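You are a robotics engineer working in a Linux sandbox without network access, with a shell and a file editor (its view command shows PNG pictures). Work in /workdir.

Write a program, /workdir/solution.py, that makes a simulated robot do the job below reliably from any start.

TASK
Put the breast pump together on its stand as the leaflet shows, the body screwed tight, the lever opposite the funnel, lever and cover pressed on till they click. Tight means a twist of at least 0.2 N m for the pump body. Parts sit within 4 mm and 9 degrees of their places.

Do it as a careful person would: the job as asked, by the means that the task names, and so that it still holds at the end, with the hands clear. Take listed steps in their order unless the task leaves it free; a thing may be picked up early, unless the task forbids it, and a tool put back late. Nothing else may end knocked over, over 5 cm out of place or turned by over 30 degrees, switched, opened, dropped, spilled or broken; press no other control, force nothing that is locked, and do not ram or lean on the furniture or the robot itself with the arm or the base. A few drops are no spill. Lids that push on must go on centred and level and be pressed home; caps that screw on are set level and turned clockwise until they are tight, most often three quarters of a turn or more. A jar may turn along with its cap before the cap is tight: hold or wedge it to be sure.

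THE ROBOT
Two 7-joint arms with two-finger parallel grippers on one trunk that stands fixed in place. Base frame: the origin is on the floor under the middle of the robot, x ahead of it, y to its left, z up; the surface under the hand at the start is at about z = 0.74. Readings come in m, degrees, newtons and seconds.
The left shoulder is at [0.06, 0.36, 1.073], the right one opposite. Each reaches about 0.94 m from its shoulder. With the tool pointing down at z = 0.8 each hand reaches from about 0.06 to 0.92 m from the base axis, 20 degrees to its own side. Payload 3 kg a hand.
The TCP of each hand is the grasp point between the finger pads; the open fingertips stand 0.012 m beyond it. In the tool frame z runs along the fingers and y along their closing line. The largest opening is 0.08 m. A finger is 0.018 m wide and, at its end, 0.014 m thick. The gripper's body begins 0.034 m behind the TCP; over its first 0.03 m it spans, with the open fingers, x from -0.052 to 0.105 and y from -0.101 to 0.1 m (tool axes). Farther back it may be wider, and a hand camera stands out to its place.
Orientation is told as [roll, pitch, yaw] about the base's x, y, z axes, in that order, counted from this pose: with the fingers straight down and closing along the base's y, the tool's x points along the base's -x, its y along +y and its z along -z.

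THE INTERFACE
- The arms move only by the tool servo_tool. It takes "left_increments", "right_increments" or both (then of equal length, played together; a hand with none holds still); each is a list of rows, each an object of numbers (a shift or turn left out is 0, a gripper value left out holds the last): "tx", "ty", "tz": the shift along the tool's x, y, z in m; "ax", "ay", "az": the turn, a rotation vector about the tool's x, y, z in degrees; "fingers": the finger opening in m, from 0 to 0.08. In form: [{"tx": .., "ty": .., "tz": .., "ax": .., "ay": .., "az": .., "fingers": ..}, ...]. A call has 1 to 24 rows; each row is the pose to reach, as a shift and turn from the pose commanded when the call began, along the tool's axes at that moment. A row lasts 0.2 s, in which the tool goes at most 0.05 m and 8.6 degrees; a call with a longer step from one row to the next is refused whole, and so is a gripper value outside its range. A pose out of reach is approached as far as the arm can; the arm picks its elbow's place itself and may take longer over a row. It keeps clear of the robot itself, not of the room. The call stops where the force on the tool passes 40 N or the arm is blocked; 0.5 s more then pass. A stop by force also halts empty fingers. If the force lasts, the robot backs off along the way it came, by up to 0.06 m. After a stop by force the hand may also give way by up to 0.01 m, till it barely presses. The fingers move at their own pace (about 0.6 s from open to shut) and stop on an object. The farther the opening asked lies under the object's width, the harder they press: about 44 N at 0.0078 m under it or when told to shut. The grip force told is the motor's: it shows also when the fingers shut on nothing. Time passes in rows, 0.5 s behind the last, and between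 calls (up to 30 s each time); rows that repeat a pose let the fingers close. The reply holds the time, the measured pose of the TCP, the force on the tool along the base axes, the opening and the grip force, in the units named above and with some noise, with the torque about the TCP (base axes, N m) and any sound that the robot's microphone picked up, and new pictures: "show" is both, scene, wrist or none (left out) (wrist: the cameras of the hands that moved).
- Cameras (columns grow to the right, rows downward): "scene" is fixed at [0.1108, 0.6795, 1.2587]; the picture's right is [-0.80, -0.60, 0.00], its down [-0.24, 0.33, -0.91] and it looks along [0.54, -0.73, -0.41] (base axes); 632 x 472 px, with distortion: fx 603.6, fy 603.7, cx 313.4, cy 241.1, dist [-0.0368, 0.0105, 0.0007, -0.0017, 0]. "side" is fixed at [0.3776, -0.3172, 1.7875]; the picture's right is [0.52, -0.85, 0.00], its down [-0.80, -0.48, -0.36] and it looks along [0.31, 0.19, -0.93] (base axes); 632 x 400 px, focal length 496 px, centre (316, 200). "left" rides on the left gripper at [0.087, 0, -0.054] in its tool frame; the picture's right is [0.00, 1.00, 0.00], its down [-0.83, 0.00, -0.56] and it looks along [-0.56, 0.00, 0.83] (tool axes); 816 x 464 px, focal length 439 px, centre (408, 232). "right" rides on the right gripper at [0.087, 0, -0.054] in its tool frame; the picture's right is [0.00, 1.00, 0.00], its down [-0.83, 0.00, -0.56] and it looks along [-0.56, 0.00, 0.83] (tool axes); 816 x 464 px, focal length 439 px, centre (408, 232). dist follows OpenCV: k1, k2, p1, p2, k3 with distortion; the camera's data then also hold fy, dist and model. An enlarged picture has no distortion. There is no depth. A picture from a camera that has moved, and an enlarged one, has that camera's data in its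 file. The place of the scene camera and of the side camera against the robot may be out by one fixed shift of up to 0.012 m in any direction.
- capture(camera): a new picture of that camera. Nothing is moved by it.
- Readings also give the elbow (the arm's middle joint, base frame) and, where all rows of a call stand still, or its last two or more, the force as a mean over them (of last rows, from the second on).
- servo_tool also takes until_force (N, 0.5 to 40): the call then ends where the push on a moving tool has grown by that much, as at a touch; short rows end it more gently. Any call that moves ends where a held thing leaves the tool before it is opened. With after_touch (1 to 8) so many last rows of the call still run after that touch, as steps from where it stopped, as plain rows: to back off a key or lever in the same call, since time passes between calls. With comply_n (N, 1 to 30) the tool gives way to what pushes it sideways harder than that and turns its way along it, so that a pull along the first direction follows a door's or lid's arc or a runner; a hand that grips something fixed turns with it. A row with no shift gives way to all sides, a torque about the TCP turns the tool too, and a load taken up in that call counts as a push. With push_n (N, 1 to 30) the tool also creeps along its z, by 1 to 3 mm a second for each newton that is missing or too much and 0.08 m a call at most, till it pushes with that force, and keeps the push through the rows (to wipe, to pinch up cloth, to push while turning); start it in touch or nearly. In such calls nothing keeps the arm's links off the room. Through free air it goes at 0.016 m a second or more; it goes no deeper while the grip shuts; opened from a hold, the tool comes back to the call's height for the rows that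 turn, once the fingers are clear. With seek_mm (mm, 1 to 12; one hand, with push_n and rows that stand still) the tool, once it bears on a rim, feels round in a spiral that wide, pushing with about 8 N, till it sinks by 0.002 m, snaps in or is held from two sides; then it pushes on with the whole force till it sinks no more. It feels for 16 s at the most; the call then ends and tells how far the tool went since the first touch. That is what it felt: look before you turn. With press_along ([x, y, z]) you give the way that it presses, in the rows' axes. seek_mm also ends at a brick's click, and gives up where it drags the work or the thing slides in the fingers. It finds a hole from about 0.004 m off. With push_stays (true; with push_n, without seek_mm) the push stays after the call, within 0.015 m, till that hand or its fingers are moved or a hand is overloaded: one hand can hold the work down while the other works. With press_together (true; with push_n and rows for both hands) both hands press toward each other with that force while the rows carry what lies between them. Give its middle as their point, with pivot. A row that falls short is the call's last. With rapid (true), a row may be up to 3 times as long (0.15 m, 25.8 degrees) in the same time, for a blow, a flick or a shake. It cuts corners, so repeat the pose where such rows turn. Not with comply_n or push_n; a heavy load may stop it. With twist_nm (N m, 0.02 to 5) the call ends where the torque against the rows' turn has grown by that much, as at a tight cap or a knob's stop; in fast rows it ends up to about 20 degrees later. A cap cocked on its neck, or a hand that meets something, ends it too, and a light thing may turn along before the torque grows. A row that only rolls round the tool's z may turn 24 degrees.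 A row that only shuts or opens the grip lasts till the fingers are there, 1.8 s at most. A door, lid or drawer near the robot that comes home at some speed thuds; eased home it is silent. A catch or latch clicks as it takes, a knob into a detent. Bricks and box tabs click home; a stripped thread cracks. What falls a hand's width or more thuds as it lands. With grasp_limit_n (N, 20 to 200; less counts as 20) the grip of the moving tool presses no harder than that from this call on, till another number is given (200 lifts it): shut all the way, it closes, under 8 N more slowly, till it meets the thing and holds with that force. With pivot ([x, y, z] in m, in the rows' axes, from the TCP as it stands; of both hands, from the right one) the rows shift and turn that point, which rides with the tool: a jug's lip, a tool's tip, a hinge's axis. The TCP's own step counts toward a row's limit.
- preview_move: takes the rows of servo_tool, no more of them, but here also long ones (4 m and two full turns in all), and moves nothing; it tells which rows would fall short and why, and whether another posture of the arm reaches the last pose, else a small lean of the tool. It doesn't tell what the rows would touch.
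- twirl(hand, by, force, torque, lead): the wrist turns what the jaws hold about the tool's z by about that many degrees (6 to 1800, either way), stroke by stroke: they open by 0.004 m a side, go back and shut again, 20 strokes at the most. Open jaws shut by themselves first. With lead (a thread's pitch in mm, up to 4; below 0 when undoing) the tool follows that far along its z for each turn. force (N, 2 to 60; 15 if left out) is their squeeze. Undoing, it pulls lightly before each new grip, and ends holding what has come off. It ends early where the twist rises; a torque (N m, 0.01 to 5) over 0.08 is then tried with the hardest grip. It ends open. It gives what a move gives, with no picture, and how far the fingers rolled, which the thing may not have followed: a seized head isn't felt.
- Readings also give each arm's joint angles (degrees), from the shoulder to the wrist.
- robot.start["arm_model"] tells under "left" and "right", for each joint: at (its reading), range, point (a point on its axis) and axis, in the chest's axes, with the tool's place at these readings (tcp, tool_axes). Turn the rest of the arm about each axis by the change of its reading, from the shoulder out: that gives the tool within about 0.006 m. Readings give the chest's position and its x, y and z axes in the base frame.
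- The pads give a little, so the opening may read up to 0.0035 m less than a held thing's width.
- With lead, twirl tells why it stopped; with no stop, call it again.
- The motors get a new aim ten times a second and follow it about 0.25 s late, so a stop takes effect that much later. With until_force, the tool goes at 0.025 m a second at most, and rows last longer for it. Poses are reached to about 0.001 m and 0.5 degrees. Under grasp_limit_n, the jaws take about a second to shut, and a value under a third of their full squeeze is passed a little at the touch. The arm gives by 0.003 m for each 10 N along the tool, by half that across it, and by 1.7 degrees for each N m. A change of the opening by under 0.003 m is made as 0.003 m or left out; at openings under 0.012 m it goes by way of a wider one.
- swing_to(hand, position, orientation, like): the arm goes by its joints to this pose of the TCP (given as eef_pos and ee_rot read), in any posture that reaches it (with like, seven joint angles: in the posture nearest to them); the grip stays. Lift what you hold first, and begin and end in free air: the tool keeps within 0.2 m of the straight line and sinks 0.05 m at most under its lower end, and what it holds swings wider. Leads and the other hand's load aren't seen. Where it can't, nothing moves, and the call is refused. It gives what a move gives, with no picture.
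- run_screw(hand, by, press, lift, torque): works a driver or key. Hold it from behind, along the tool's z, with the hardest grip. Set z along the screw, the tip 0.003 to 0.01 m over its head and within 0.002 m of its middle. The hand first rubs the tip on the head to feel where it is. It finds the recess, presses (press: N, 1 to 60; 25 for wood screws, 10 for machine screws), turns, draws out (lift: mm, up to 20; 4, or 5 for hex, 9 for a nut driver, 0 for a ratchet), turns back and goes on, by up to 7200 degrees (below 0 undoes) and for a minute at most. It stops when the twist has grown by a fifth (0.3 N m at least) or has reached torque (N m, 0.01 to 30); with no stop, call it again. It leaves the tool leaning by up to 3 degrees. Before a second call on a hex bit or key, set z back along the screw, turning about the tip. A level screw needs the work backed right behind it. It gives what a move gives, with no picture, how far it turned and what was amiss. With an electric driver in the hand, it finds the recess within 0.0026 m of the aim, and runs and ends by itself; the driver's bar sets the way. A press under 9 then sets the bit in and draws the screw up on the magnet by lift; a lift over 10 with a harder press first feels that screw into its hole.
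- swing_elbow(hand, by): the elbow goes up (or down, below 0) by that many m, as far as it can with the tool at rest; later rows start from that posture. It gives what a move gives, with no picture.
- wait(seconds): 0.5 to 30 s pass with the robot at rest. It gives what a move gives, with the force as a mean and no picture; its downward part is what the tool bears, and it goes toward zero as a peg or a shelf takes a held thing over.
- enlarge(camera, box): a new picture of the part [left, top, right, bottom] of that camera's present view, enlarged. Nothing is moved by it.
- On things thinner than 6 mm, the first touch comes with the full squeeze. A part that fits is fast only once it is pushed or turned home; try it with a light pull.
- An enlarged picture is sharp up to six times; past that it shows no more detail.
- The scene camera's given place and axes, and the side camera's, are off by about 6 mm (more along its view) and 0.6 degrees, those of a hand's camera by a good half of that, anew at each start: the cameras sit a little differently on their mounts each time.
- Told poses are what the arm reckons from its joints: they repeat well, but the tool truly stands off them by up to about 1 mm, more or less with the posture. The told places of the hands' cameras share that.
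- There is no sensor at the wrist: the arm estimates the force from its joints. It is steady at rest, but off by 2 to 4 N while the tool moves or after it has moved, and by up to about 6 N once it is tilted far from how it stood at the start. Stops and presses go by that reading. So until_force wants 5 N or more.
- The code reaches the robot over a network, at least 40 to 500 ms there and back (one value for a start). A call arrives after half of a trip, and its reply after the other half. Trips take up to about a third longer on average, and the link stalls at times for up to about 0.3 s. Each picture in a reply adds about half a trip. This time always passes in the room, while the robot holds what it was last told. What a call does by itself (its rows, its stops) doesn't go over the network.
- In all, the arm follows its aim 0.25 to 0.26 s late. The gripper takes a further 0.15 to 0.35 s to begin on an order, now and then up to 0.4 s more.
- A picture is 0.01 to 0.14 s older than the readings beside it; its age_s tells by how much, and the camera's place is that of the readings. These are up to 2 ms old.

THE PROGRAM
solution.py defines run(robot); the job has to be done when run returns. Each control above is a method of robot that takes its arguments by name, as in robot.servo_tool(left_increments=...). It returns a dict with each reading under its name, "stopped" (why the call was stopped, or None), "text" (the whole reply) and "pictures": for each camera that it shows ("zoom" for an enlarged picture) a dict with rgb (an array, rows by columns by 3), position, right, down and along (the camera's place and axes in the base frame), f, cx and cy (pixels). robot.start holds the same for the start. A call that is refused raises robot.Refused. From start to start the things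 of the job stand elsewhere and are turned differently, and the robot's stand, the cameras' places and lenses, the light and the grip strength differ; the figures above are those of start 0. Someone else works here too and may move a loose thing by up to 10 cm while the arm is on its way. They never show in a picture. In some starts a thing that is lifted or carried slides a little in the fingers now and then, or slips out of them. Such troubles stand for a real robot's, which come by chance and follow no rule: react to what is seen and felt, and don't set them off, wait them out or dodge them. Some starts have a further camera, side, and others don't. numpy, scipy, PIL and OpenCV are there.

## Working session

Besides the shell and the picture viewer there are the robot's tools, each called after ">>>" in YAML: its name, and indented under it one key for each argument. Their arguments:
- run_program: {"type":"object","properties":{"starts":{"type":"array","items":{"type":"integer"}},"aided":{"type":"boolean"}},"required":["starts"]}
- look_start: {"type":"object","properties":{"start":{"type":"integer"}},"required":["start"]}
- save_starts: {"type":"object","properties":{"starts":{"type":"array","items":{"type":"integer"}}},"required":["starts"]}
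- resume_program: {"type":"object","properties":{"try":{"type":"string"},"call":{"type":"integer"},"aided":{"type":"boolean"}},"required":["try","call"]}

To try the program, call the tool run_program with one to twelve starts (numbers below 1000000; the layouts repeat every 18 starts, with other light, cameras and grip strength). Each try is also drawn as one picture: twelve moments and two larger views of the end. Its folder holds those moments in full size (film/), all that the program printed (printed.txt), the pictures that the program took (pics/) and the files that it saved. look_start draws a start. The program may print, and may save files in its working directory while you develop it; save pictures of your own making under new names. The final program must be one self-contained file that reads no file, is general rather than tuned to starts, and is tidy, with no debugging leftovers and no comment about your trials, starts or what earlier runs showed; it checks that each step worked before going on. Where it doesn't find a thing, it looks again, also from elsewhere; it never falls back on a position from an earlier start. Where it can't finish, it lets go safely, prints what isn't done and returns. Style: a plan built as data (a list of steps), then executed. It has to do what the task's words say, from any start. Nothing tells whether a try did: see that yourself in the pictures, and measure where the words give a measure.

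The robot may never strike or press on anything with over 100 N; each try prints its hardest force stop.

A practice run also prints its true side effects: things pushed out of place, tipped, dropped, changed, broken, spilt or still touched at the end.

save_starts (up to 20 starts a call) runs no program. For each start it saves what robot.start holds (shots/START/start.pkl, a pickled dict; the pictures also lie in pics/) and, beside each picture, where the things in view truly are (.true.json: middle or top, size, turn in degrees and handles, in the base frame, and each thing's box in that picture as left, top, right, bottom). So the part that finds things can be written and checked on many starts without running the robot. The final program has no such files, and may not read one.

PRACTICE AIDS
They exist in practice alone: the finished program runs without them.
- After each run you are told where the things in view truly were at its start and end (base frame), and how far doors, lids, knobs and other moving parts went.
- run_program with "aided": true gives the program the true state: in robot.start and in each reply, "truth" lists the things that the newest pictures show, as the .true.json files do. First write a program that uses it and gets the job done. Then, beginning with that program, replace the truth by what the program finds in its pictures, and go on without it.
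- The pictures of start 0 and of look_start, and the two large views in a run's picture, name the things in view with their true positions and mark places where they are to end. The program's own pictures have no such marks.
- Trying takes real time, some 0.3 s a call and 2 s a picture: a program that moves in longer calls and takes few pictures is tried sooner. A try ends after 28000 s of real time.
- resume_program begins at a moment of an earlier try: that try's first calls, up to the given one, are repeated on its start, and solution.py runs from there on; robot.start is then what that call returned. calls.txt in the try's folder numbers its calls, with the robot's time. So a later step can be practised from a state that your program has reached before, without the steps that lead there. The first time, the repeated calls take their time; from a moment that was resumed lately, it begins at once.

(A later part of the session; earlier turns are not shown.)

```bash
cd /workdir && cat src/g_scene.py src/h_fetch.py
```

```text
# ------------------------------------------------------------------ the bench: what is where, and ways through it

HOVER = 0.075
REST = (0.40, 0.44, 1.13)
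# Places to look from, for the left hand: x, y, pitch and yaw. The right hand mirrors them.
LOOKOUTS = [(0.38, 0.2, 8, 0), (0.6, 0.2, 10, 70), (0.72, 0.3, 0, 5), (0.68, 0.5, 5, -30), (0.52, 0.52, 8, -90)]
MORE_LOOKOUTS = [(0.33, 0.42, 0, 20), (0.42, 0.2, 5, 110), (0.76, 0.42, 0, 45), (0.76, 0.42, 0, -75)]


class Bench:
    def __init__(self, robot):
        self.robot, self.heard = robot, ""
        self.things, self.pump, self.table_top = {}, [], None
        self.hands = left, right = [Hand(self.call, name, robot.start) for name in ("left", "right")]
        left.other, right.other = right, left

    def call(self, control, **arguments):
        try:
            reply = getattr(self.robot, control)(**arguments)
        except self.robot.Refused as refusal:
            raise Setback(f"{control} was refused: {refusal}") from refusal
        if "left_eef_pos" in reply:
            for hand in self.hands:
                hand.read(reply)
        self.heard += reply["text"].lower()
        for hand in self.hands:
            if hand.load and "left the tool" in (reply["stopped"] or "") and hand.name in str(arguments):
                hand.forget()
                raise Setback("a part has slipped out of the fingers")
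        return reply

    def cloud(self, *without):
        """Points on all that stands on the table."""
        skipped = list(without) + [hand.load for hand in self.hands]
        return np.vstack([np.zeros((1, 3))] + [thing.points for thing in self.things.values() if thing not in skipped])

    def built(self, first=0):
        return [self.things[name] for name in self.pump[first:]]

    # -------------------------------------------------------------- moving

    def clearances(self, hand, path, obstacles):
        """For each posture, the room round the arm, its gripper and its load."""
        hull = hand.hull()
        points = np.concatenate([hand.arm.spheres(path), carry(hand.arm.tools(path), hull)], axis=1)
        room = np.minimum(obstacles.query(points, distance_upper_bound=0.13)[0], points[..., 2] - TABLE)
        return np.minimum((room - np.r_[Arm.RADII, np.zeros(len(hull))]).min(1), 0.06)

    def way(self, hand, joints):
        """The corners of the lowest clear path to a posture, or None."""
        obstacles = cKDTree(np.vstack([thinned(self.cloud(), 8 * MM), hand.other.cloud()]))
        ends = np.array([hand.joints, joints])
        tools = hand.arm.tools(ends)
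        needed = min(0.04, 0.8 * self.clearances(hand, ends, obstacles).min() - 3 * MM)
        rest = hand.arm.solve(self.rest(hand)[None])[0][0]
        heights = [0] + [tools[:, 2, 3].max() + rise for rise in (0, 0.05, 0.1, 0.16, 0.24)]
        for detour, height in itertools.product(([], [rest]), heights):
            raised = tools.copy()
            raised[:, 2, 3] = np.maximum(tools[:, 2, 3], height)
            (first, last), _ = hand.arm.solve(raised, ends)
            stops = [ends[0], first, *detour, last, ends[1]]
            path = np.vstack([between(a, b, 3) for a, b in zip(stops, stops[1:])])
            if self.clearances(hand, path, obstacles).min() >= needed:
                return [b for a, b in zip(stops, stops[1:]) if np.abs(b - a).max() > 1]
        return None

    def travel(self, hand, goal, joints=None, opening=None):
        """Takes a hand to a pose, clear of everything. The other hand makes way if it has to and may."""
        joints = hand.arm.solve(goal[None], joints)[0][0]
        crowded = self.clearances(hand, joints[None], cKDTree(hand.other.cloud()))[0] < 0.055
        path = self.way(hand, joints)
        if (crowded or path is None) and not hand.other.busy:
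            was_busy, hand.busy = hand.busy, True
            self.travel(hand.other, self.rest(hand.other))
            hand.busy, path = was_busy, self.way(hand, joints)
        if path is None:
            raise Setback(f"no clear way for the {hand.name} arm")
        for stop in path:
            hand.go(stop)
        hand.move(goal, opening=opening)

    def rest(self, hand):
        return tool_pose(np.multiply(REST, (1, hand.side, 1)))

    def appraise(self, hand, tools, openings, costs, cloud, least=2.5 * MM):
        """Adds to each pose's cost what it takes to come at it along the tool's z. Also gives the postures before."""
        joints, costs = np.zeros((len(tools), 7)), np.array(costs, float)
        openings, obstacles = np.broadcast_to(openings, len(tools)), cKDTree(cloud)
        apart = norm(cloud - tools[:, :3, 3].mean(0))
        near = np.vstack([cloud[apart < 0.08], thinned(cloud[(apart >= 0.08) & (apart < 0.28)], 7 * MM)])

        def charge(live, room, floor, scale):
            costs[live] += np.where(room > floor, np.exp((floor - np.maximum(room, floor)) / scale), np.inf)

        live = np.isfinite(costs)
        for room, floor, scale in zip(table_room(tools[live], openings[live]), (2 * MM, 7 * MM), (2 * MM, 8 * MM)):
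            charge(live, room, floor, scale)
        live = np.isfinite(costs)
        there, awkward = hand.arm.solve(tools[live])
        joints[live], before = hand.arm.solve(backed(tools[live], HOVER), there)
        costs[live] += (awkward + before) / 2
        spheres = hand.arm.spheres(there)
        room = np.minimum(obstacles.query(spheres, distance_upper_bound=0.12)[0], spheres[..., 2] - TABLE)
        charge(live, (room - Arm.RADII).min(1), 5 * MM, 0.01)
        for back in (0, 0.02, 0.045):
            live = np.isfinite(costs)
            tips, palm = finger_room(backed(tools[live], back), openings[live], near)
            charge(live, tips, least, 2 * max(least, 0) + MM)
            charge(live, palm, least + 3 * MM, 8 * MM)
        return joints, costs

    # -------------------------------------------------------------- looking

    def tour(self, lookouts):
        views = []
        for x, y, pitch, yaw in lookouts:
            for hand in self.hands:
                if not hand.load:
                    self.travel(hand, tool_pose((x, y * hand.side, 1.15), (0, pitch, yaw * hand.side)), opening=0.08)
                    views.append(hand.look())
        return views

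    def survey(self):
        """Finds everything anew. The first survey also settles how the cameras sit on the hands."""
        first, views = not self.things, self.tour(LOOKOUTS)
        anchors = [(pad, hand.zoom(pad.points)) for hand in self.hands
                   for pad in fingers(hand.tool, hand.width, PAD)] if first else []
        if not self.recognise(views, anchors):
            self.recognise(views + self.tour(MORE_LOOKOUTS), anchors)

    def recognise(self, views, anchors):
        cameras, before = [hand.camera for hand in self.hands] if anchors else [], self.things
        if anchors:
            fit([], [view for _, view in anchors], reach=10 * MM, cameras=cameras, anchors=anchors, rounds=4)
            for view in views:
                view.play = slack(2, 2, 0.3, 0.3)
        overview = Overview(views)
        found = {name: thing for name, thing in before.items() if any(hand.load is thing for hand in self.hands)}
        for names in (["leaflet"], ["block", "post", "stand"], list(SHAPES)):
            found |= find([name for name in names if name not in found], overview, list(found.values()))
            if self.pump and "stand" in names[:3] and len(names) == 3:
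                self.follow_stand(found.get("stand"), views)
                found |= {name: before[name] for name in self.pump}
            if anchors and len(found) > 2:
                for view in views:
                    view.play = POSTURE
                fit([([thing], resting_slack(thing)) for thing in found.values()], views, reach=8 * MM, spacing=2,
                    cameras=cameras, anchors=anchors)
        self.things = {name: before[name] for name in FIXTURES if name in before} | found
        self.table_top = ndimage.distance_transform_edt(overview.top) * CELL
        log("survey", {n: (t.centre * 1000).round().tolist() + [round(angle(t.pose[:3, 2], Z))] for n, t in found.items()}, [difference(np.eye(4), h.camera.mount) for h in self.hands])
        return len(self.things) == len(SHAPES)

    def follow_stand(self, seen, views):
        """Carries what is built along with the stand, if that has been seen elsewhere."""
        if seen and norm((seen.centre - self.things["stand"].centre)[:2]) > 4 * MM:
            shift = frame((seen.centre - self.things["stand"].centre) * (1, 1, 0))
            spins = range(0, 360, 15) if "body" in self.pump else [0]
            refit(self.built(), STANDING, views, (), [turn(Z, spin, seen.centre) @ shift for spin in spins], enough=1)

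    def unchanged(self, view, skip=()):
        """Whether no bare table shows where things are thought to be."""
        labels = colour_labels(view)
        for name, thing in self.things.items():
            inside = labels[ndimage.binary_erosion(silhouette(view, [thing], 0), iterations=2) & (labels > 0)]
            if thing not in skip and len(inside) > 150 and (inside == LABEL["table"]).mean() > 0.6:
                log("changed", name, len(inside), (inside == LABEL["table"]).mean())
                return False
        return True

    def close_views(self, hands, points):
        return [hand.zoom(points, 10 * MM, POSTURE if k else FIXED) for k, hand in enumerate(hands)]

    def inspect(self, hand, part):
        """Takes a close look at a part on the table."""
        if not self.unchanged(hand.look(), [part]):
            raise Setback("something on the table has been moved")
        view = hand.zoom(part.points)
        found = refit([part], resting_slack(part), [view], self.things.values(), nudges(4 * MM))
        log("inspect", found, part.centre * 1000, shot([view], [part], self))
        if found < 0.38:
            raise Setback("a part isn't lying as it was seen before")

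    def watch(self, hand, points, worker_joints):
        """Brings a free hand's camera to where it sees some points past the other arm. Tells if it could."""
        target, worker = points.mean(0), hand.other
        tools = np.array([frame(target) @ turn(Z, around) @ turn(Y, 90 + slope) @ turn(Z, 90) @ frame(-distance * Z)
                          @ inv(hand.eye) for around in AROUND for slope in (15, 25, 35) for distance in (0.3, 0.37)])
        joints, costs = hand.arm.solve(tools)
        live = np.flatnonzero(np.isfinite(costs))
        room = self.clearances(hand, joints[live], cKDTree(np.vstack([self.cloud(), worker.cloud(worker_joints)])))
        costs[live[room < 0.05]] = np.inf
        working = worker.arm.tools(worker_joints[:1])[0]
        for k in np.flatnonzero(np.isfinite(costs)):
            eye = (tools[k] @ hand.eye)[:3, 3]
            hidden = np.any([thing.hides(points[::25], eye) for thing in gripper(working, worker.width)], axis=0)
            costs[k] += 5 * hidden.mean() + 2 * (unit(eye - target) @ unit((working @ worker.eye)[:3, 3] - target)) ** 2
            costs[k] += np.abs(joints[k] - hand.joints).max() / 200
        best = np.argmin(costs)
        log("watch", hand.name, costs[best], tools[best][:3, 3], tool_angles(tools[best]))
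        if np.isfinite(costs[best]) and not close_to(hand.tool, tools[best], 25, 4):
            self.travel(hand, tools[best], joints[best], 0.08)
        return np.isfinite(costs[best])


# ------------------------------------------------------------------ getting a part into the right hand

SOFT_SQUEEZE = 4 * MM


def runs(costs):
    """For each grasp, the least cost among those that differ from it only by the turn round the band."""
    return np.repeat(costs.reshape(-1, len(AROUND)).min(1), len(AROUND))


def eased(width):
    return np.minimum(width + 8 * MM, 0.08)


class Handling(Bench):
    def taking(self, hand, name, wanted=0):
        part, grasps = self.things[name], grasps_of(name)
        tools = part.pose @ grasps.poses
        slant, roll = angle(tools[:, :3, 2], -Z), np.abs(90 - angle(tools[:, :3, 1], Z))
        costs = np.where((slant < 62) & (roll < 30), (slant / 35) ** 2 + (roll / 20) ** 2, np.inf)
        costs += grasps.costs + np.where(np.isfinite(wanted), 0, np.inf)
        return self.appraise(hand, tools, opened(grasps.widths), costs, self.cloud(part))

    def setting(self, hand, name, goal, any_spin, costs):
        """What it costs, for each grasp, to set the part in its place."""
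        grasps = grasps_of(name)
        costs = self.appraise(hand, goal @ grasps.poses, eased(grasps.widths), costs, self.cloud(self.things[name]), 0)[1]
        return (runs(costs) if any_spin else costs) + grasps.costs

    def fetch(self, name, goal, any_spin, hands):
        """Returns one of the hands, holding the part so that it can bring it to its goal."""
        grasps = grasps_of(name)
        setting = {hand: self.setting(hand, name, goal, any_spin, grasps.seating) for hand in hands}
        choices = []
        for hand in hands:
            joints, costs = self.taking(hand, name, setting[hand])
            k = np.argmin(costs + setting[hand])
            choices.append((costs[k] + setting[hand][k], hand, k, joints[k], False))
        if min(choice[0] for choice in choices) > 12:
            for hand in hands:
                joints, costs = self.taking(hand.other, name)
                across = np.abs(grasps.poses[:, 2, 2] + 1) > 0.4
                for k in [k for k in np.argsort(costs) if np.isfinite(costs[k]) and across[k]][:120]:
                    taken = self.alongside(name, grasps.poses[k], grasps.widths[k], setting[hand]).min()
                    choices.append((4 + costs[k] + taken, hand.other, k, joints[k], True))
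        cost, hand, k, joints, pass_on = min(choices, key=lambda choice: choice[0])
        log("fetch", name, hand.name, cost, pass_on, grasps.widths[k], grasps.poses[k][:3, 3] * 1000, grasps.poses[k][:3, 2], [s.min() for s in setting.values()])
        if not np.isfinite(cost):
            raise Setback(f"no way to take the {name} to its place")
        self.pick(hand, self.things[name], grasps.poses[k], grasps.widths[k], joints)
        if pass_on:
            self.hand_over(hand, name, setting[hand.other])
        return hand.other if pass_on else hand

    def pick(self, hand, part, grasp, width, joints):
        self.travel(hand, backed(part.pose @ grasp, HOVER), joints, opened(width))
        self.inspect(hand, part)
        self.close_on(hand, part.pose @ grasp, width, part.shape.soft)
        hand.take_on(part, width)
        hand.move(frame(0.012 * Z) @ hand.aim, 6 * MM)
        hand.move(frame(0.05 * Z) @ hand.aim, 0.02)
        self.check_load(hand, self.close_views([hand], part.points))

    def close_on(self, hand, tool, width, soft=False, force=200):
        hand.move(backed(tool, 0.04), opening=opened(width))
        stopped = hand.slide(tool, 5 * MM, until_force=14)
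        if stopped and not close_to(hand.tool, tool, 3, 3):
            raise Setback(f"the {hand.name} hand met something on its way to a part")
        hand.grip(soft * (width - SOFT_SQUEEZE), force)
        log("grip", hand.width * 1000, width * 1000, difference(tool, hand.tool)[0] * 1000, _S["last"][hand.name + "_grasp_force"])
        if not 0.6 * width - 2 * MM < hand.width < width + 9 * MM:
            hand.open(opened(width))
            raise Setback(f"the {hand.name} hand didn't get hold of a part")

    def check_load(self, hand, views):
        """Measures how the load sits in the fingers."""
        part, tool = hand.load, hand.tool
        if hand.width < 2 * MM:
            raise Setback("a part has slipped out of the fingers")
        slips = [np.eye(4)] + [turn(tool[:3, 1], tilt, tool[:3, 3]) for tilt in (-12, 12, -25, 25, -45, 45)]
        slips += [frame(sign * 6 * MM * tool[:3, k]) for k in (0, 2) for sign in (-1, 1)]
        slips += [turn(tool[:3, k], tilt, tool[:3, 3]) for k in (0, 2) for tilt in (-15, 15)]
        found = refit([part], LOOSE, views, self.things.values(), slips)
        log("in hand", found, difference(hand.hold, inv(hand.tool) @ part.pose)[0] * 1000, difference(hand.hold, inv(hand.tool) @ part.pose)[1], shot(views, [part], self))
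        hand.take_on(part)
        return found

    def alongside(self, name, held, width, costs):
        """Adds to the grasps' costs how near they bring the gripper to one that holds the part already."""
        grasps, costs = grasps_of(name), np.where(costs < costs.min() + 3, costs, np.inf)
        holder = thinned(np.vstack([thing.points for thing in gripper(held, width)]), 7 * MM)
        for back in (0, 0.03):
            live = np.isfinite(costs)
            room = finger_room(backed(grasps.poses[live], back), opened(grasps.widths[live]), holder).min(0)
            costs[live] += np.where(room > 6 * MM, 6 * np.exp(-np.abs(room) / 0.008), np.inf)
        return costs

    def meeting(self, giver, grasp):
        """Where the giver holds its load out so that the other hand can take it by the grasp."""
        taker, held = giver.other, inv(giver.hold)
        across = unit(held[:3, 2] - grasp[:3, 2])
        shared = unit(np.cross(across, np.cross(held[:3, 2] + grasp[:3, 2] + 0.01 * held[:3, 0], across)))
        local = inv(frame(giver.load.shape.centre, np.c_[np.cross(across, shared), across, shared]))
        level = frame(rotation=np.c_[giver.side * X, -giver.side * Y, -Z])
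        turns = np.array([turn(Z, yaw) @ turn(X, roll) @ turn(Y, pitch) @ level @ local
                          for yaw, roll, pitch in box((-30, 0, 30), (-25, 0, 25), (-50, -25, 0, 20))])
        obstacles = cKDTree(self.cloud())
        spots = [spot_ for spot_ in box((0.44, 0.53, 0.62), (-0.18, -0.09, 0, 0.09, 0.18), (0.9, 0.97, 1.08))
                 if obstacles.query(spot_)[0] > 0.11]
        poses = np.concatenate([frame(spot_) @ turns for spot_ in spots])
        tools = poses @ held, poses @ grasp
        (giving, one), (taking, two) = giver.arm.solve(tools[0]), taker.arm.solve(tools[1])
        costs = one + two + taker.arm.solve(backed(tools[1], HOVER), taking)[1] / 4 + 8 * poses[:, 2, 3]
        for k in np.argsort(costs)[:min(600, np.isfinite(costs).sum())]:
            gaps = norm(giver.arm.spheres(giving[[k]])[0, :, None] - taker.arm.spheres(taking[[k]])[0])
            if ((gaps - Arm.RADII - Arm.RADII[:, None]).min() > 0.04 and self.clearances(giver, giving[[k]], obstacles) > 0.045
                    and self.clearances(taker, taking[[k]], obstacles) > 0.045):
                log("meeting", costs[k], poses[k][:3, 3], giving[k], taking[k])
                return tools[0][k], giving[k], taking[k]
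        raise Setback("no place for the hands to meet")

    def hand_over(self, giver, name, setting):
        taker, part, grasps = giver.other, giver.load, grasps_of(name)
        costs = self.alongside(name, inv(giver.hold), giver.width, setting)
        k = np.argmin(costs)
        log("hand over", costs[k], setting[k], grasps.poses[k][:3, 0])
        if not np.isfinite(costs[k]):
            raise Setback(f"the {name} can't be passed on as it is held")
        tool, giving, taking = self.meeting(giver, grasps.poses[k])
        self.travel(giver, tool, giving)
        giver.busy = True
        self.travel(taker, backed(part.pose @ grasps.poses[k], HOVER), taking, opened(grasps.widths[k]))
        if self.check_load(giver, self.close_views([giver, taker], part.points)) < 0.3:
            raise Setback(f"the {name} isn't seen in the hand")
        self.close_on(taker, part.pose @ grasps.poses[k], grasps.widths[k], part.shape.soft)
        giver.open(opened(giver.width))
        taker.take_on(part, grasps.widths[k])
        giver.busy = False
        giver.move(backed(giver.aim, HOVER), 0.02)
        self.check_load(taker, self.close_views([taker, giver], part.points))
```

```bash
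cd /workdir && cat src/i_job.py src/z_plan.py; cat dev/build.py; cat dev/ed.py
```

```text
# ------------------------------------------------------------------ putting the parts together

def above(height):
    return frame(height * MM * Z)


def upright(pose):
    return turn_onto(pose[:3, 2], Z, pose[:3, 3]) @ pose


@dataclass
class Seat:
    """Where a part belongs on another, and how many mm it travels once they overlap.

    `press` tells where fingertips can press it home: the height of that face and their opening, in mm.
    """
    onto: str
    place: np.ndarray
    depth: float
    press: tuple = ()
    clicks: bool = False
    short: float = 0


SEATS = {
    "bottle": Seat("stand", above(12), 34),
    "valve": Seat("bottle", above(82), 12),
    "body": Seat("bottle", above(81), 25, short=6),
    "diaphragm": Seat("body", above(64), 16),
    "stem": Seat("diaphragm", above(4.3), 20),
    "lever": Seat("body", above(70), 43, (22.8, 20), clicks=True),
    "funnel": Seat("body", PORT @ above(-18), 18, (59, 40)),
    "cushion": Seat("funnel", above(14), 45, (32, 0), short=8.5),
    "cover": Seat("funnel", above(53), 6, (24, 0), clicks=True),
}
PITCH = 3
IN_STAND = slack(3, 0.7, 1, 8)


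class Assembly(Handling):
    KEEP = ("fitter", "done")  # dev
    done = 0
    fitter = "left"

    def push(self, hand, direction, force, unloaded, farthest, click=False):
        """Leans along a direction till the arm bears that force, or till a click."""
        start = hand.tool[:3, 3]
        for _ in range(25):
            missing, gone = force - (unloaded - hand.force) @ direction, (hand.tool[:3, 3] - start) @ direction
            log("push", force - missing, gone * 1000, "give", (hand.aim - hand.tool)[:3, 3] @ direction * 1000, hand.force - unloaded, hand.width * 1000)
            if missing < 2 or (click and "click" in self.heard) or gone > farthest:
                break
            goal = frame(min(0.33 * missing, 3) * MM * direction) @ hand.aim
            if hand.servo(straight(hand.aim, goal, 2 * MM) + [goal] * 2):
                break

    def let_go(self, hand, back=HOVER):
        """Takes the strain off a hand, opens it and draws it back."""
        if not close_to(hand.aim, hand.tool, 1, 1):
            hand.slide(hand.tool, 3 * MM)
        hand.open(eased(hand.width + 2 * MM))
        hand.slide(backed(hand.aim, 0.02), 0.01)
        hand.move(backed(hand.aim, back - 0.02))
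        hand.busy = False

    def free_spot(self, part, room):
        """A place on the table that both arms reach well, with room round it."""
        spots = np.vstack([part.centre[:2], np.mgrid[0.38:0.76:0.01, -0.26:0.27:0.01].reshape(2, -1).T])
        free = cKDTree(self.cloud(part)[:, :2]).query(spots)[0]
        inland = ndimage.map_coordinates(self.table_top, ((spots - CORNER) / CELL).T[::-1], order=0)
        reach = np.max([norm(spots - hand.arm.points[0, :2]) for hand in self.hands], axis=0)
        merit = (np.minimum(free, room) + 0.3 * np.minimum(inland, 0.15) - 1.5 * norm(spots - (0.55, 0)) ** 2
                 - 3 * np.maximum(reach - 0.73, 0) - (np.minimum(free, inland) < part.shape.radius + 0.015))
        merit[0] += 0.025
        return spots[np.argmax(merit)]

    def bring(self, hand, goal, any_spin):
        """The tool's pose that puts the load at its goal, and the posture just before it."""
        tools = np.array([goal @ turn(Z, spin) @ inv(hand.hold) for spin in (AROUND if any_spin else [0])])
        joints, costs = self.appraise(hand, tools, eased(hand.width), np.zeros(len(tools)), self.cloud(), -3 * MM)
        costs += np.abs(joints - hand.joints).max(1) / 300
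        k = np.argmin(costs)
        if not np.isfinite(costs[k]):
            raise Setback("a part can't be brought to its place as it is held")
        return tools[k], joints[k]

    def set_out(self, name):
        """Sets the stand where both hands can work on it."""
        part = self.things[name]
        goal = frame(np.r_[self.free_spot(part, 0.15), TABLE])
        log("spot", goal[:3, 3], part.centre)
        if norm((goal - part.pose)[:2, 3]) > 5 * MM or part.pose[2, 2] < 0.99:
            hand = self.fetch(name, goal, True, self.hands)
            tool, joints = self.bring(hand, goal, True)
            self.travel(hand, frame(0.07 * Z) @ tool, joints)
            unloaded = hand.force
            hand.move(frame(0.012 * Z) @ tool, 0.015)
            hand.slide(tool, 4 * MM, until_force=14)
            self.push(hand, -Z, 6, unloaded, 0.015)
            self.let_go(hand)
            part.pose = frame(np.r_[part.centre[:2], TABLE])
            self.inspect(hand, part)
        self.pump.append(name)

    # -------------------------------------------------------------- fitting a part

    def column(self):
        """What stands in the stand, put back at its known height; or else the stand."""
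        column = self.built(1)
        lift = frame((TABLE + SEATS["bottle"].place[2, 3] - self.things["bottle"].pose[2, 3]) * Z)
        for thing in column:
            thing.pose = lift @ thing.pose
        return column[::-1] or self.built()

    def goal(self, name, out=0):
        return self.things[SEATS[name].onto].pose @ SEATS[name].place @ above(out)

    def offset(self, name):
        """How far a part is out of its seat and beside it, in mm, and by how many degrees it is askew."""
        pose = inv(self.goal(name)) @ self.things[name].pose
        askew = norm(difference(np.eye(4), pose)[1]) if name == "lever" else angle(pose[:3, 2], Z)
        return pose[2, 3] / MM, norm(pose[:2, 3]) / MM, askew

    def locate_pump(self, column, views):
        spins = [turn(Z, spin, column[-1].centre) for spin in ((0, 8, -8, 18, -18) if "body" in self.pump else (0,))]
        return refit(column, IN_STAND, views, self.things.values(), spins + nudges(4 * MM)[1:], enough=0.66)

    def measure(self, hands, focus):
        """Fits the first hand's load and the pump to close views from the hands."""
        part, column = hands[0].load, self.column()
        points = np.vstack([thing.points for thing in column])
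        views = self.close_views(hands, np.vstack([points[norm(points - focus) < 0.07], part.points]))
        was, hold = column[0].pose, hands[0].hold  # dev
        if min(self.check_load(hands[0], views), self.locate_pump(column, views)) < 0.35:
            log("lost", shot(views, [part] + column, self))
            raise Setback("the pump or the held part isn't where it was")
        traces = fit([([part], LOOSE), (column, IN_STAND)], views, self.things.values(), 2 * MM, rounds=2)
        log("measure", support(traces, [part]), support(traces, column), "pump", (column[0].pose - was)[:3, 3] * 1000, difference(was, column[0].pose)[1], angle(column[-1].pose[:3, 2], Z), "hold", (inv(hands[0].tool) @ part.pose - hold)[:3, 3] * 1000, shot(views, [part] + column, self))
        hands[0].take_on(part)

    def line_up(self, name, hands):
        """Brings the held part before its seat, till the pictures show it in line."""
        part, hand, out = self.things[name], hands[0], SEATS[name].depth + 7
        for lap in range(5):
            self.measure(hands, self.goal(name, out)[:3, 3])
            goal = self.goal(name, out)
            if name != "lever":
                goal = frame(goal[:3, 3], (turn_onto(part.pose[:3, 2], goal[:3, 2]) @ part.pose)[:3, :3])
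            log("line up", difference(part.pose, goal)[0] * 1000, difference(part.pose, goal)[1])
            settled = lap and close_to(part.pose, goal, 1.5, 2)
            hand.slide(goal @ inv(part.pose) @ hand.aim, 6 * MM)
            if settled:
                return
        raise Setback(f"the {name} can't be lined up")

    def review(self, name, hands):
        """Measures how a part sits on the pump."""
        part, column = self.things[name], [thing for thing in self.column() if thing is not self.things[name]]
        views = self.close_views(hands, np.vstack([part.points, self.things[SEATS[name].onto].points]))
        self.locate_pump([part] + column if name in self.pump else column, views)
        traces = fit([([part], slack(2, 3, 3, 8)), (column, IN_STAND)], views, self.things.values(), 4 * MM)
        log("review", name, support(traces, [part]), support(traces, column), self.offset(name), shot(views, [part] + column, self))
        tru(self, name, SEATS[name].onto, "stand")  # dev

    def press(self, hand, name):
        """Presses a part home with the fingertips."""
        (height, opening), proud = SEATS[name].press, max(self.offset(name)[0], 0) + 4
        face = self.goal(name, height + 12 + proud)
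        tool = frame(face[:3, 3], (turn_onto(hand.aim[:3, 2], -face[:3, 2]) @ hand.aim)[:3, :3])
        hand.move(backed(tool, 0.02), opening=opening * MM)
        unloaded = hand.force
        hand.slide(tool, 5 * MM, until_force=15)
        log("press from", proud)
        self.push(hand, tool[:3, 2], 30, unloaded, (proud + 6) * MM)
        hand.slide(tool, 5 * MM)
        hand.move(backed(tool, 0.06))

    def insert(self, name):
        """Fetches a part, lines it up with its seat and puts it in."""
        part, seat, any_spin = self.things[name], SEATS[name], name != "lever"
        slanted = self.goal(name)[2, 2] < 0.9
        short = seat.short
        hand = self.fetch(name, self.goal(name, short), any_spin, [h for h in self.hands if h.name == self.fitter or not slanted])
        tool, joints = self.bring(hand, self.goal(name, short), any_spin)
        axis = self.goal(name)[:3, 2]
        line = np.array([frame((out - short) * MM * axis) @ tool for out in (seat.depth + 18, short, seat.depth + 50)])
        postures = hand.arm.solve(line, joints)[0]
        self.travel(hand, line[2], postures[2])
        hand.busy, hands = True, [hand]
        if slanted:
            self.brace(hand.other, bearing(axis) + np.array([-100, -90, 90, 100]))
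        elif self.watch(hand.other, carry(self.goal(name, seat.depth / 2), part.shape.points), postures):
            hands.append(hand.other)
        hand.move(line[0])
        self.line_up(name, hands)
        axis, unloaded, self.heard = self.goal(name)[:3, 2], hand.force, ""
        hand.slide(frame((short - self.offset(name)[0]) * MM * axis) @ hand.aim, 4 * MM, until_force=15)
        log("in", self.offset(name), hand.force - unloaded)
        self.push(hand, -axis, 30 if seat.press and not part.shape.soft else 6, unloaded, (self.offset(name)[0] - short + 3) * MM, seat.clicks)
        log("pushed", "click" in self.heard, self.offset(name))
        self.let_go(hand)
        self.review(name, hands)
        if seat.press:
            self.press(hand, name)
            self.review(name, hands)
        if slanted:
            self.let_go(hand.other, 0.16)
        self.pump.append(name)

    # -------------------------------------------------------------- holding the bottle and turning the body

    def side_holds(self, hand, bearings, cloud):
        """Poses that hold the bottle from the side, pointing along the bearings; their postures and costs."""
        bottle = self.things["bottle"].pose
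        base = frame(bottle[:3, 3]) @ turn_onto(Z, bottle[:3, 2])
        tools = np.array([base @ grip_pose(60, around, -63, 8) for around in bearings])
        return tools, *self.appraise(hand, tools, 0.07, np.zeros(len(tools)), cloud)

    def brace(self, hand, bearings):
        tools, joints, costs = self.side_holds(hand, bearings, self.cloud(*self.built()))
        k = np.argmin(costs)
        log("brace", hand.name, bearings[k], costs[k])
        if not np.isfinite(costs[k]):
            raise Setback("there is no room to hold the bottle")
        self.travel(hand, backed(tools[k], 0.16), joints[k], 0.07)
        self.close_on(hand, tools[k], 0.053, force=30)
        hand.busy = True

    def grip_ring(self, hand, way, arounds=(0, 180)):
        """Takes the body from above, so that the wrist has the most room to turn that way: 1 is clockwise."""
        body = self.things["body"]
        if hand.load:
            self.let_go(hand, 0.05)
        grasps = np.array([grip_pose(66, around, 0, 3.5) for around in arounds])
        joints, costs = hand.arm.solve(body.pose @ grasps)
        k = np.argmax(np.where(np.isfinite(costs), hand.arm.roll_room(joints, way), -1))
        self.travel(hand, backed(body.pose @ grasps[k], 0.05), joints[k], 0.064)
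        self.review("body", [hand])
        self.close_on(hand, upright(body.pose @ above(66)) @ above(-66) @ grasps[k], 0.05)
        hand.take_on(body)
        hand.busy = True

    def stroke(self, hand, degrees, press=False, step=12, **options):
        """Rolls the hand clockwise; with press, it leans on the thread and follows it down."""
        rolls = np.linspace(0, degrees, int(abs(degrees) / step) + 2)
        sinks = (2 + rolls * PITCH / 360) * press
        return hand.servo([above(-sink) @ hand.aim @ turn(Z, roll) for roll, sink in zip(rolls, sinks)], **options)

    def turn_body(self, hand, degrees, press=False):
        way = np.sign(degrees)
        while degrees * way > 3:
            if not hand.load or hand.arm.roll_room(hand.joints, way) < min(abs(degrees), 100):
                self.grip_ring(hand, way)
            part = way * np.clip(hand.arm.roll_room(hand.joints, way), 3, abs(degrees))
            self.stroke(hand, part, press)
            log("stroke", part, hand.force, hand.torque, hand.joints)
            degrees -= part

    def port_bearing(self):
        return bearing(self.things["body"].pose[:3, 0])

    def screw(self, name):
        """Runs the body down its thread, then holds the bottle and tightens it."""
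        body, choices = self.things[name], []
        for holder in self.hands:
            costs = self.side_holds(holder, AROUND, self.cloud(*self.built()))[2]
            starts = np.array([frame(body.pose[:3, 3]) @ grip_pose(66, around + 225, 0, 3.5) for around in AROUND])
            joints, awkward = holder.other.arm.solve(starts)
            costs += awkward + np.maximum(70 - holder.other.arm.roll_room(joints, 1), 0) / 10
            choices += [(cost, holder, around) for cost, around in zip(costs, AROUND)]
        cost, holder, around = min(choices, key=lambda choice: choice[0])
        hand, least = holder.other, max(self.offset(name)[0] - 0.5, 0) * 360 / PITCH
        log("screw", cost, holder.name, around, least)
        self.travel(holder, self.rest(holder))
        self.turn_body(hand, least + (self.port_bearing() - least - around - 45) % 360, press=True)
        self.grip_ring(hand, 1, [180])
        self.brace(holder, [around])
        start, stops = hand.aim, 0
        for _ in range(40):
            left = min(90 - difference(start, hand.aim)[1][2], hand.arm.roll_room(hand.joints, 1))
            if left < 15:
                holder.open(0.062)
                hand.slide(start)
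                holder.grip(force=30)
                continue
            stops = stops + 1 if self.stroke(hand, left, step=3, twist_nm=0.6) else 0
            log("tighten", difference(start, hand.tool)[1], hand.torque, holder.torque)
            if stops == 3:
                break
        else:
            raise Setback("the body doesn't get tight")
        tru(self, "body", "bottle")  # dev
        self.let_go(holder, 0.16)

    def face(self, name):
        """Turns the pump in its stand so that one hand can work on the port while the other holds the bottle."""
        body, choices = self.things[name], []
        cloud = self.cloud(*self.built(), *(self.things[part] for part in ("diaphragm", "stem", "lever", "funnel")))
        for hand in self.hands:
            tools, holding, costs = self.side_holds(hand.other, AROUND, cloud)
            holders = hand.other.arm.spheres(hand.other.arm.solve(tools, holding)[0])
            far = sum(not np.isfinite(self.taking(hand, part, grasps_of(part).seating)[1].min())
                      for part in ("funnel", "cushion", "cover") if part not in self.pump)
            for k, side in itertools.product(np.flatnonzero(np.isfinite(costs)), (-95, 95)):
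                port = frame(body.pose[:3, 3]) @ turn(Z, AROUND[k] + side) @ PORT
                tools = np.array([port @ grip_pose(50, around, 0, 0) for around in AROUND[::3]])
                joints, awkward = hand.arm.solve(tools)
                awkward += hand.arm.solve(backed(tools, 0.1), joints)[1]
                gaps = norm(hand.arm.spheres(joints)[:, :, None] - holders[k]) - Arm.RADII - Arm.RADII[:, None]
                awkward += 3 * np.exp(-gaps.min((1, 2)) / 0.02)
                choices.append((costs[k] + np.sort(awkward)[1] / 2 + 3 * far, hand, AROUND[k] + side))
        cost, hand, around = min(choices, key=lambda choice: choice[0])
        self.fitter = hand.name
        log("face", cost, hand.name, around, self.port_bearing())
        hand = hand.other if hand.other.load else hand
        self.turn_body(hand, wrap(self.port_bearing() - around))
        if hand.load:
            self.let_go(hand)
        self.review(name, [hand])


PLAN = [
    (Assembly.set_out, "stand"),
    (Assembly.insert, "bottle"),
    (Assembly.insert, "valve"),
    (Assembly.insert, "body"),
    (Assembly.screw, "body"),
    (Assembly.face, "body"),
    (Assembly.insert, "diaphragm"),
    (Assembly.insert, "stem"),
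    (Assembly.insert, "lever"),
    (Assembly.insert, "funnel"),
    (Assembly.insert, "cushion"),
    (Assembly.insert, "cover"),
]


def run(robot):
    job = Assembly(robot)
    if not job.things:
        job.survey()
    while job.done < len(PLAN):
        action, name = PLAN[job.done]
        log("STEP", action.__name__, name)
        action(job, name)
        job.done += 1
"""build.py [-r try call] [-e experiment.py] | final"""
import sys,glob,pickle,base64,zlib,re
src=''.join(open(f).read() for f in sorted(glob.glob('/workdir/src/[a-z]_*.py'))); a=sys.argv[1:]
if a==['final']:
    src=''.join(l for l in src.splitlines(True) if not re.match(r'\s*log\(',l) and not l.rstrip().endswith('# dev'))
else:
    src+=open('/workdir/dev/tail.py').read()
    if '-r' in a:
        t,n=a[a.index('-r')+1],int(a[a.index('-r')+2]); st,S=pickle.load(open(f'/workdir/runs/{t}/states.pkl','rb'))
        src+='RESUME = pickle.loads(zlib.decompress(base64.b64decode(%r)))\n'%base64.b64encode(zlib.compress(pickle.dumps(dict(start=st,state=S[n],n=n))))
    if '-e' in a: src+=open(a[a.index('-e')+1]).read()
compile(src,'s','exec'); open('/workdir/solution.py','w').write(src); print(len(src.splitlines()),'lines')
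def ed(f,*pairs):
    import glob
    f=glob.glob('/workdir/src/'+f+'_*.py')[0] if len(f)==1 else f
    s=open(f).read()
    for a,b in zip(pairs[::2],pairs[1::2]):
        if isinstance(a,tuple):
            i=s.index(a[0]); j=s.index(a[1],i) if a[1] else len(s); s=s[:i]+b+s[j:]
        else:
            assert s.count(a)==1,(s.count(a),a); s=s.replace(a,b)
    open(f,'w').write(s)
```

```bash
cd /workdir && cat src/c_fit.py src/d_find.py
```

```text
# ------------------------------------------------------------------ fitting outlines to pictures

def slack(shift, rise, lean, spin):
    """How far a pose is expected to be off: sideways and upward in mm, leaning and spinning in degrees."""
    return np.array([shift * MM, shift * MM, rise * MM, lean * DEG, lean * DEG, spin * DEG])


FIXED = slack(1e-3, 1e-3, 1e-3, 1e-3)
STANDING = slack(8, 0.4, 0.2, 15)
LYING = slack(8, 1.5, 4, 15)
LOOSE = slack(5, 5, 8, 8)
POSTURE = slack(0.5, 0.5, 0.06, 0.06)
MOUNT = slack(4, 4, 0.5, 0.5)


@dataclass(eq=False)
class Camera:
    """Holds the correction from a camera's told pose to its true one."""
    mount: np.ndarray = field(default_factory=lambda: np.eye(4))


class View:
    def __init__(self, picture, camera, blockers=(), play=POSTURE):
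        self.picture, self.camera, self.blockers, self.play = picture, camera, list(blockers), play
        self.f, self.middle = picture["f"], np.array([picture["cx"], picture["cy"]]) - 0.5
        axes = Rotation.from_matrix(np.c_[picture["right"], picture["down"], picture["along"]]).as_matrix()
        self.told = frame(picture["position"], axes)
        self.size = np.array(picture["rgb"].shape[1::-1])
        self.nudge = np.eye(4)

    @property
    def pose(self):
        return self.told @ self.camera.mount @ self.nudge

    @cached_property
    def tones(self):
        return np.log(cv2.GaussianBlur(np.asarray(self.picture["rgb"], np.float32), (0, 0), 0.7) + 120)

    @cached_property
    def grain(self):
        return np.median(norm(self.tones[2::4, ::4] - self.tones[:-2:4, ::4]))

    def project(self, points):
        local = carry(inv(self.pose), np.atleast_2d(points))
        depth = np.maximum(local[:, 2], 1e-3)
        return self.middle + self.f * local[:, :2] / depth[:, None], depth

    def covers(self, pixels, border=3):
        return ((pixels > border) & (pixels < self.size - 1 - border)).all(-1)


class Trace:
    """A thing's outline in one view, and the picture's edges found across it."""

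    def __init__(self, thing, view, others, reach, spacing=1):
        self.thing, self.view = thing, view
        eye, form = view.pose[:3, 3], thing.pose @ thing.squash
        local, tangents = thing.shape.outline(spot(inv(form), eye), spacing)
        points = carry(form, local)
        pixels, depth = view.project(points)
        along = view.project(carry(form, local + tangents * 0.1 * MM))[0] - pixels
        seen = np.flatnonzero(view.covers(pixels) & (norm(along) * depth > 0.02 * MM * view.f))
        for other in view.blockers + [t for t in others if t is not thing and not t.shape.clear]:
            if len(seen):
                seen = seen[~other.hides(points[seen] + unit(eye - points[seen]) * MM, eye)]
        self.local, self.pixels = carry(thing.squash, local[seen]), pixels[seen]
        self.across = unit(along[seen])[:, ::-1] * [1, -1]
        self.scale = depth[seen] / view.f
        if len(seen):
            self.offsets, self.strength = self.edges(int(np.clip(reach / np.median(self.scale), 5, 70)))

    def edges(self, span, keep=6):
        steps = np.arange(-span - 2, span + 3)
        line = self.pixels[:, None] + steps[:, None] * self.across[:, None]
        sideways = (self.across[:, ::-1] * [1, -1] * np.clip(0.35 * MM / self.scale, 0.5, 2)[:, None])[:, None]
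        tones = np.mean([cv2.remap(self.view.tones, (line + k * sideways).astype(np.float32), None, cv2.INTER_CUBIC,
                                   borderMode=cv2.BORDER_REPLICATE) for k in range(-2, 3)], axis=0)
        slope = norm(tones[:, 2:] - tones[:, :-2])
        low, mid, high = slope[:, :-2], slope[:, 1:-1], slope[:, 2:]
        floor = 3 * self.view.grain + 0.012 + 0.35 * ndimage.maximum_filter1d(mid, 9, axis=1)
        strength = np.where((mid > low) & (mid >= high), mid ** 3 / (mid ** 3 + floor ** 3), 0)
        offsets = steps[2:-2] + np.clip(0.5 * (high - low) / np.maximum(2 * mid - low - high, 1e-9), -0.5, 0.5)
        best = np.argsort(-strength, axis=1)[:, :keep]
        return np.take_along_axis(offsets, best, 1), np.take_along_axis(strength, best, 1)

    def misses(self, blur):
        """The outline's points now, how far the edges lie from them, and how well each edge matches."""
        points = carry(self.thing.pose, self.local)
        pixels = self.view.project(points)[0]
        moved = ((pixels - self.pixels) * self.across).sum(1)
        miss = (self.offsets - moved[:, None]) * self.scale[:, None]
        blur = np.hypot(blur, 0.5 * self.scale)
        return points, pixels, miss, self.strength * np.exp(-0.5 * (miss / blur[:, None]) ** 2), blur

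    def pull(self, blur):
        points, pixels, miss, match, blur = self.misses(blur)
        total = match.sum(1)
        slant = ((pixels - self.view.middle) * self.across).sum(1) / self.view.f
        direction = np.c_[self.across, -slant] @ self.view.pose[:3, :3].T
        return points, direction, (match * miss).sum(1) / (total + 1e-9), 0.15 * total / (total + 0.15) / blur ** 2

    def support(self):
        return self.misses(0.4 * MM)[3].max(1)


def fit(groups, views, others=(), reach=6 * MM, spacing=1, cameras=(), anchors=(), rounds=3):
    """Moves groups of things, given as (things, slack), till their outlines lie on the views' edges.

    Listed cameras have their mounts corrected too; anchors are (thing, view) pairs known to be in place.
    Returns the traces of the things.
    """
    owner = {thing: k for k, (things, _) in enumerate(groups) for thing in things}
    blocks = list(range(len(groups))) + list(views) + list(cameras)
    columns = {block: np.arange(6 * k, 6 * k + 6) for k, block in enumerate(blocks)}
    prior = np.concatenate([s for _, s in groups] + [v.play for v in views] + [MOUNT] * len(cameras)) ** -2.0
    gone = np.zeros(len(prior))
    scene = list(owner) + [thing for thing in others if thing not in owner]
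    for view in views:
        view.nudge = np.eye(4)
    for lap in range(rounds):
        span = max(reach / 2 ** lap, 1.5 * MM)
        traces = [Trace(thing, view, scene, span, spacing) for thing in owner for view in views
                  if view.covers(view.project(thing.shape.points[::40] @ thing.pose[:3, :3].T + thing.pose[:3, 3])[0]).any()]
        traces = [t for t in traces + [Trace(thing, view, (), span) for thing, view in anchors] if len(t.local) > 5]
        for blur in np.geomspace(span / 2.5, max(span / 10, 0.2 * MM), 7):
            pivots = [things[0].centre for things, _ in groups]
            matrix, vector = np.diag(prior), -prior * gone
            for k, (things, _) in enumerate(groups):
                if all(thing.shape.round for thing in things):
                    spin = np.r_[0, 0, 0, things[0].pose[:3, 2]]
                    matrix[np.ix_(columns[k], columns[k])] += 1e7 * np.outer(spin, spin)
            for trace in traces:
                points, direction, miss, weight = trace.pull(blur)
                eye = trace.view.pose
                by_eye = -np.c_[direction @ eye[:3, :3], np.cross(points - eye[:3, 3], direction) @ eye[:3, :3]]
                terms = {trace.view.camera: by_eye, trace.view: by_eye}
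                if trace.thing in owner:
                    terms[owner[trace.thing]] = np.c_[direction, np.cross(points - pivots[owner[trace.thing]], direction)]
                used = np.concatenate([columns[block] for block in terms if block in columns])
                slopes = np.hstack([term for block, term in terms.items() if block in columns])
                matrix[np.ix_(used, used)] += slopes.T @ (slopes * weight[:, None])
                vector[used] += slopes.T @ (weight * miss)
            step = 1.4 * np.linalg.solve(matrix, vector)
            gone += step
            for thing, k in owner.items():
                thing.pose = twist(step[columns[k]], pivots[k]) @ thing.pose
            for view in views:
                view.nudge = view.nudge @ twist(step[columns[view]])
            for camera in cameras:
                camera.mount = camera.mount @ twist(step[columns[camera]])
    return traces


def support(traces, things):
    """The share of the things' visible outlines that lies on edges."""
    matches = np.concatenate([np.zeros(3)] + [trace.support() for trace in traces if trace.thing in things])
    return matches.mean()


def nudges(size):
    return [np.eye(4)] + [frame(sign * size * axis) for axis in (X, Y) for sign in (-1, 1)]


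def refit(things, play, views, others, changes, enough=0.6):
    """Fits a group from several changes of its pose, till one is supported well enough; keeps the best."""
    starts, best = [thing.pose for thing in things], (-1, None)
    for change, reach in [(changes[0], 2.5 * MM)] + [(change, 6 * MM) for change in changes]:
        for thing, start in zip(things, starts):
            thing.pose = change @ start
        found = support(fit([(things, play)], views, others, reach), things)
        if found > best[0] + 0.025:
            best = found, [thing.pose for thing in things]
        if best[0] > enough:
            break
    for thing, pose in zip(things, best[1]):
        thing.pose = pose
    return best[0]


# ------------------------------------------------------------------ finding things on the table

# Red against blue, and green against both, as logarithms counted from the table's own hue.
HUES = {"table": (0, 0), "white": (0.3, 0), "purple": (0.17, -0.5), "yellow": (1.5, 0.9), "green": (0.07, 0.5),
        "pink": (0.75, -0.7), "wood": (0.92, 0.11)}
LABEL = {colour: k + 1 for k, colour in enumerate(HUES)}
CELL, CORNER, CELLS = 3 * MM, np.array([0.15, -0.84]), (350, 560)
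LEVELS = np.arange(3, 100, 8) * MM


def silhouette(view, things, border=5):
    mask = np.zeros(view.size[::-1], np.uint8)
    for thing, chunk in ((thing, chunk) for thing in things for chunk in thing.shape.chunks):
        pixels, depth = view.project(carry(thing.pose, chunk))
        if (depth > 0.01).sum() > 2:
            cv2.fillConvexPoly(mask, cv2.convexHull(pixels[depth > 0.01].clip(-2e4, 2e4).astype(np.int32)), 1)
    return cv2.dilate(mask, np.ones((2 * border + 1,) * 2)) > 0


def map_to_view(view, height=0):
    back = inv(view.pose)
    lens = np.array([[view.f, 0, view.middle[0]], [0, view.f, view.middle[1]], [0, 0, 1]])
    return lens @ np.c_[back[:3, :2] * CELL, spot(back, np.r_[CORNER, TABLE + height])]


def from_above(view, image, height=0):
    return cv2.warpPerspective(image, map_to_view(view, height), CELLS, flags=cv2.INTER_NEAREST | cv2.WARP_INVERSE_MAP)


def colour_labels(view):
    tones = np.log(cv2.GaussianBlur(np.asarray(view.picture["rgb"], np.float32), (0, 0), 1) + 4)
    hues = tones @ np.array([[1, -1], [0, 2], [-1, -1]], np.float32)
    hidden = silhouette(view, view.blockers)
    plain = hues[~hidden & (np.abs(hues[..., 1] - np.median(hues[::5, ::5, 1])) < 0.15)][::7]
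    hues -= np.median(plain[plain[:, 0] < np.percentile(plain[:, 0], 12) + 0.17], axis=0)
    nearest = np.argmin([(hues[..., 0] - a) ** 2 + (hues[..., 1] - b) ** 2 for a, b in HUES.values()], axis=0)
    return np.where(hidden, 0, nearest + 1).astype(np.uint8)


class Overview:
    """Maps of where each colour stands over the table, voted from several views."""

    def __init__(self, views):
        self.views, self.labels = views, [colour_labels(view) for view in views]
        bare = np.any([from_above(v, labels) == LABEL["table"] for v, labels in zip(views, self.labels)], axis=0)
        patches = ndimage.label(ndimage.binary_opening(bare, iterations=3))[0]
        cells = np.argwhere(patches == np.argmax(np.bincount(patches.ravel(), minlength=2)[1:]) + 1)
        self.top = np.zeros(bare.shape, np.uint8)
        if len(cells):
            cv2.fillConvexPoly(self.top, cv2.convexHull(cells[:, ::-1].astype(np.int32)), 1)
        for view, labels in zip(views, self.labels):
            beyond = cv2.warpPerspective(self.top, map_to_view(view), labels.shape[::-1]) == 0
            labels[beyond & np.isin(labels, (LABEL["white"], LABEL["wood"]))] = 0

    def leave_out(self, things):
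        for view, labels in zip(self.views, self.labels):
            labels[silhouette(view, things)] = 0

    def agreement(self, thing):
        """How well a thing's silhouettes coincide with the patches of its colour."""
        both = either = 0
        for view, labels in zip(self.views, self.labels):
            inside = silhouette(view, [thing], 0)
            near = cv2.dilate(inside.view(np.uint8), np.ones((25, 25))) > 0
            inside, coloured, bare = inside[near], labels[near] == LABEL[thing.shape.colour], labels[near] == LABEL["table"]
            both += (inside & coloured).sum()
            either += (inside & bare | coloured).sum() + 0.15 * (inside & ~bare & ~coloured).sum()
        return both / (either + 50)

    def maps(self, colour):
        layers = []
        for height in LEVELS:
            votes = np.array([from_above(view, labels, height) for view, labels in zip(self.views, self.labels)])
            yes, no = ((votes == LABEL[c]).sum(0, dtype=np.float32) for c in (colour, "table"))
            layers.append(np.minimum((yes - 2 * no) / (yes + 2 * no + 1), self.top))
        return np.maximum.accumulate(layers)


def guesses(shape, rests, maps, most):
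    """The poses whose footprints best match the map, with their scores."""
    half = int(shape.radius / CELL) + 6
    found = []
    for rest in rests:
        level = min(np.searchsorted(LEVELS, carry(rest, shape.points)[:, 2].max()), len(maps)) - 1
        plan = np.pad(maps[level], half)
        spins = np.arange(0, 1 if shape.round else 360, min(15, 1 / shape.radius))
        best, chosen = np.full(maps[0].shape, -1, np.float32), np.zeros(maps[0].shape)
        for spin in spins:
            print_ = np.zeros((2 * half + 1,) * 2, np.uint8)
            cells = (carry(turn(Z, spin) @ rest, shape.points)[:, :2] / CELL).round().astype(int) + half
            print_[cells[:, 1], cells[:, 0]] = 1
            gap = np.ones((int(3 * shape.step / CELL) // 2 * 2 + 1,) * 2)
            inside = ndimage.binary_fill_holes(cv2.morphologyEx(print_, cv2.MORPH_CLOSE, gap))
            halo = ndimage.binary_dilation(inside, iterations=5) & ~ndimage.binary_dilation(inside)
            score = cv2.matchTemplate(plan, (inside / inside.sum() - 0.7 * halo / halo.sum()).astype(np.float32), cv2.TM_CCORR)
            chosen[score > best] = spin
            best = np.maximum(best, score)
        for row, column in np.argwhere((best == ndimage.maximum_filter(best, 9)) & (best > 0.25)):
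            place = frame(np.r_[CORNER + CELL * np.array([column, row]), TABLE])
            found.append((best[row, column], place @ turn(Z, chosen[row, column]) @ rest))
    return sorted(found, key=lambda guess: -guess[0])[:most]


def resting_slack(thing):
    return STANDING if abs(thing.pose[2, 2]) > 0.999 else LYING


def find(names, overview, known):
    """Looks for the named things. Each goes where its outline fits best and nothing fits better."""
    maps, offers, found = {}, [], {}
    overview.leave_out(known)
    for name in names:
        shape = SHAPES[name]
        if shape.colour not in maps:
            maps[shape.colour] = overview.maps(shape.colour)
        rests = shape.rests[:1] if name in FIXTURES else shape.rests + PERCHES.get(name, [])
        rivals = sum(SHAPES[other].colour == shape.colour for other in names)
        for score, pose in guesses(shape, rests, maps[shape.colour][:1 if name in FIXTURES else None], min(rivals, 3) * len(rests)):
            thing = Thing(shape, pose)
            traces = fit([([thing], resting_slack(thing))], overview.views, known, 10 * MM, spacing=2)
            thing.dbg = (support(traces, [thing]), overview.agreement(thing))  # dev
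            offers.append((support(traces, [thing]) + overview.agreement(thing), name, thing))
    for merit, name, thing in sorted(offers, key=lambda offer: -offer[0]):
        taken = any((other.distance(thing.points) < 2 * MM).mean() > 0.1 for other in found.values())
        if merit > 1.05 and name not in found and not taken:
            found[name] = thing
    log("find", [(name, thing.dbg, found.get(name) is thing) for merit, name, thing in offers if merit > 1.2 or found.get(name) is thing])
    return found
```

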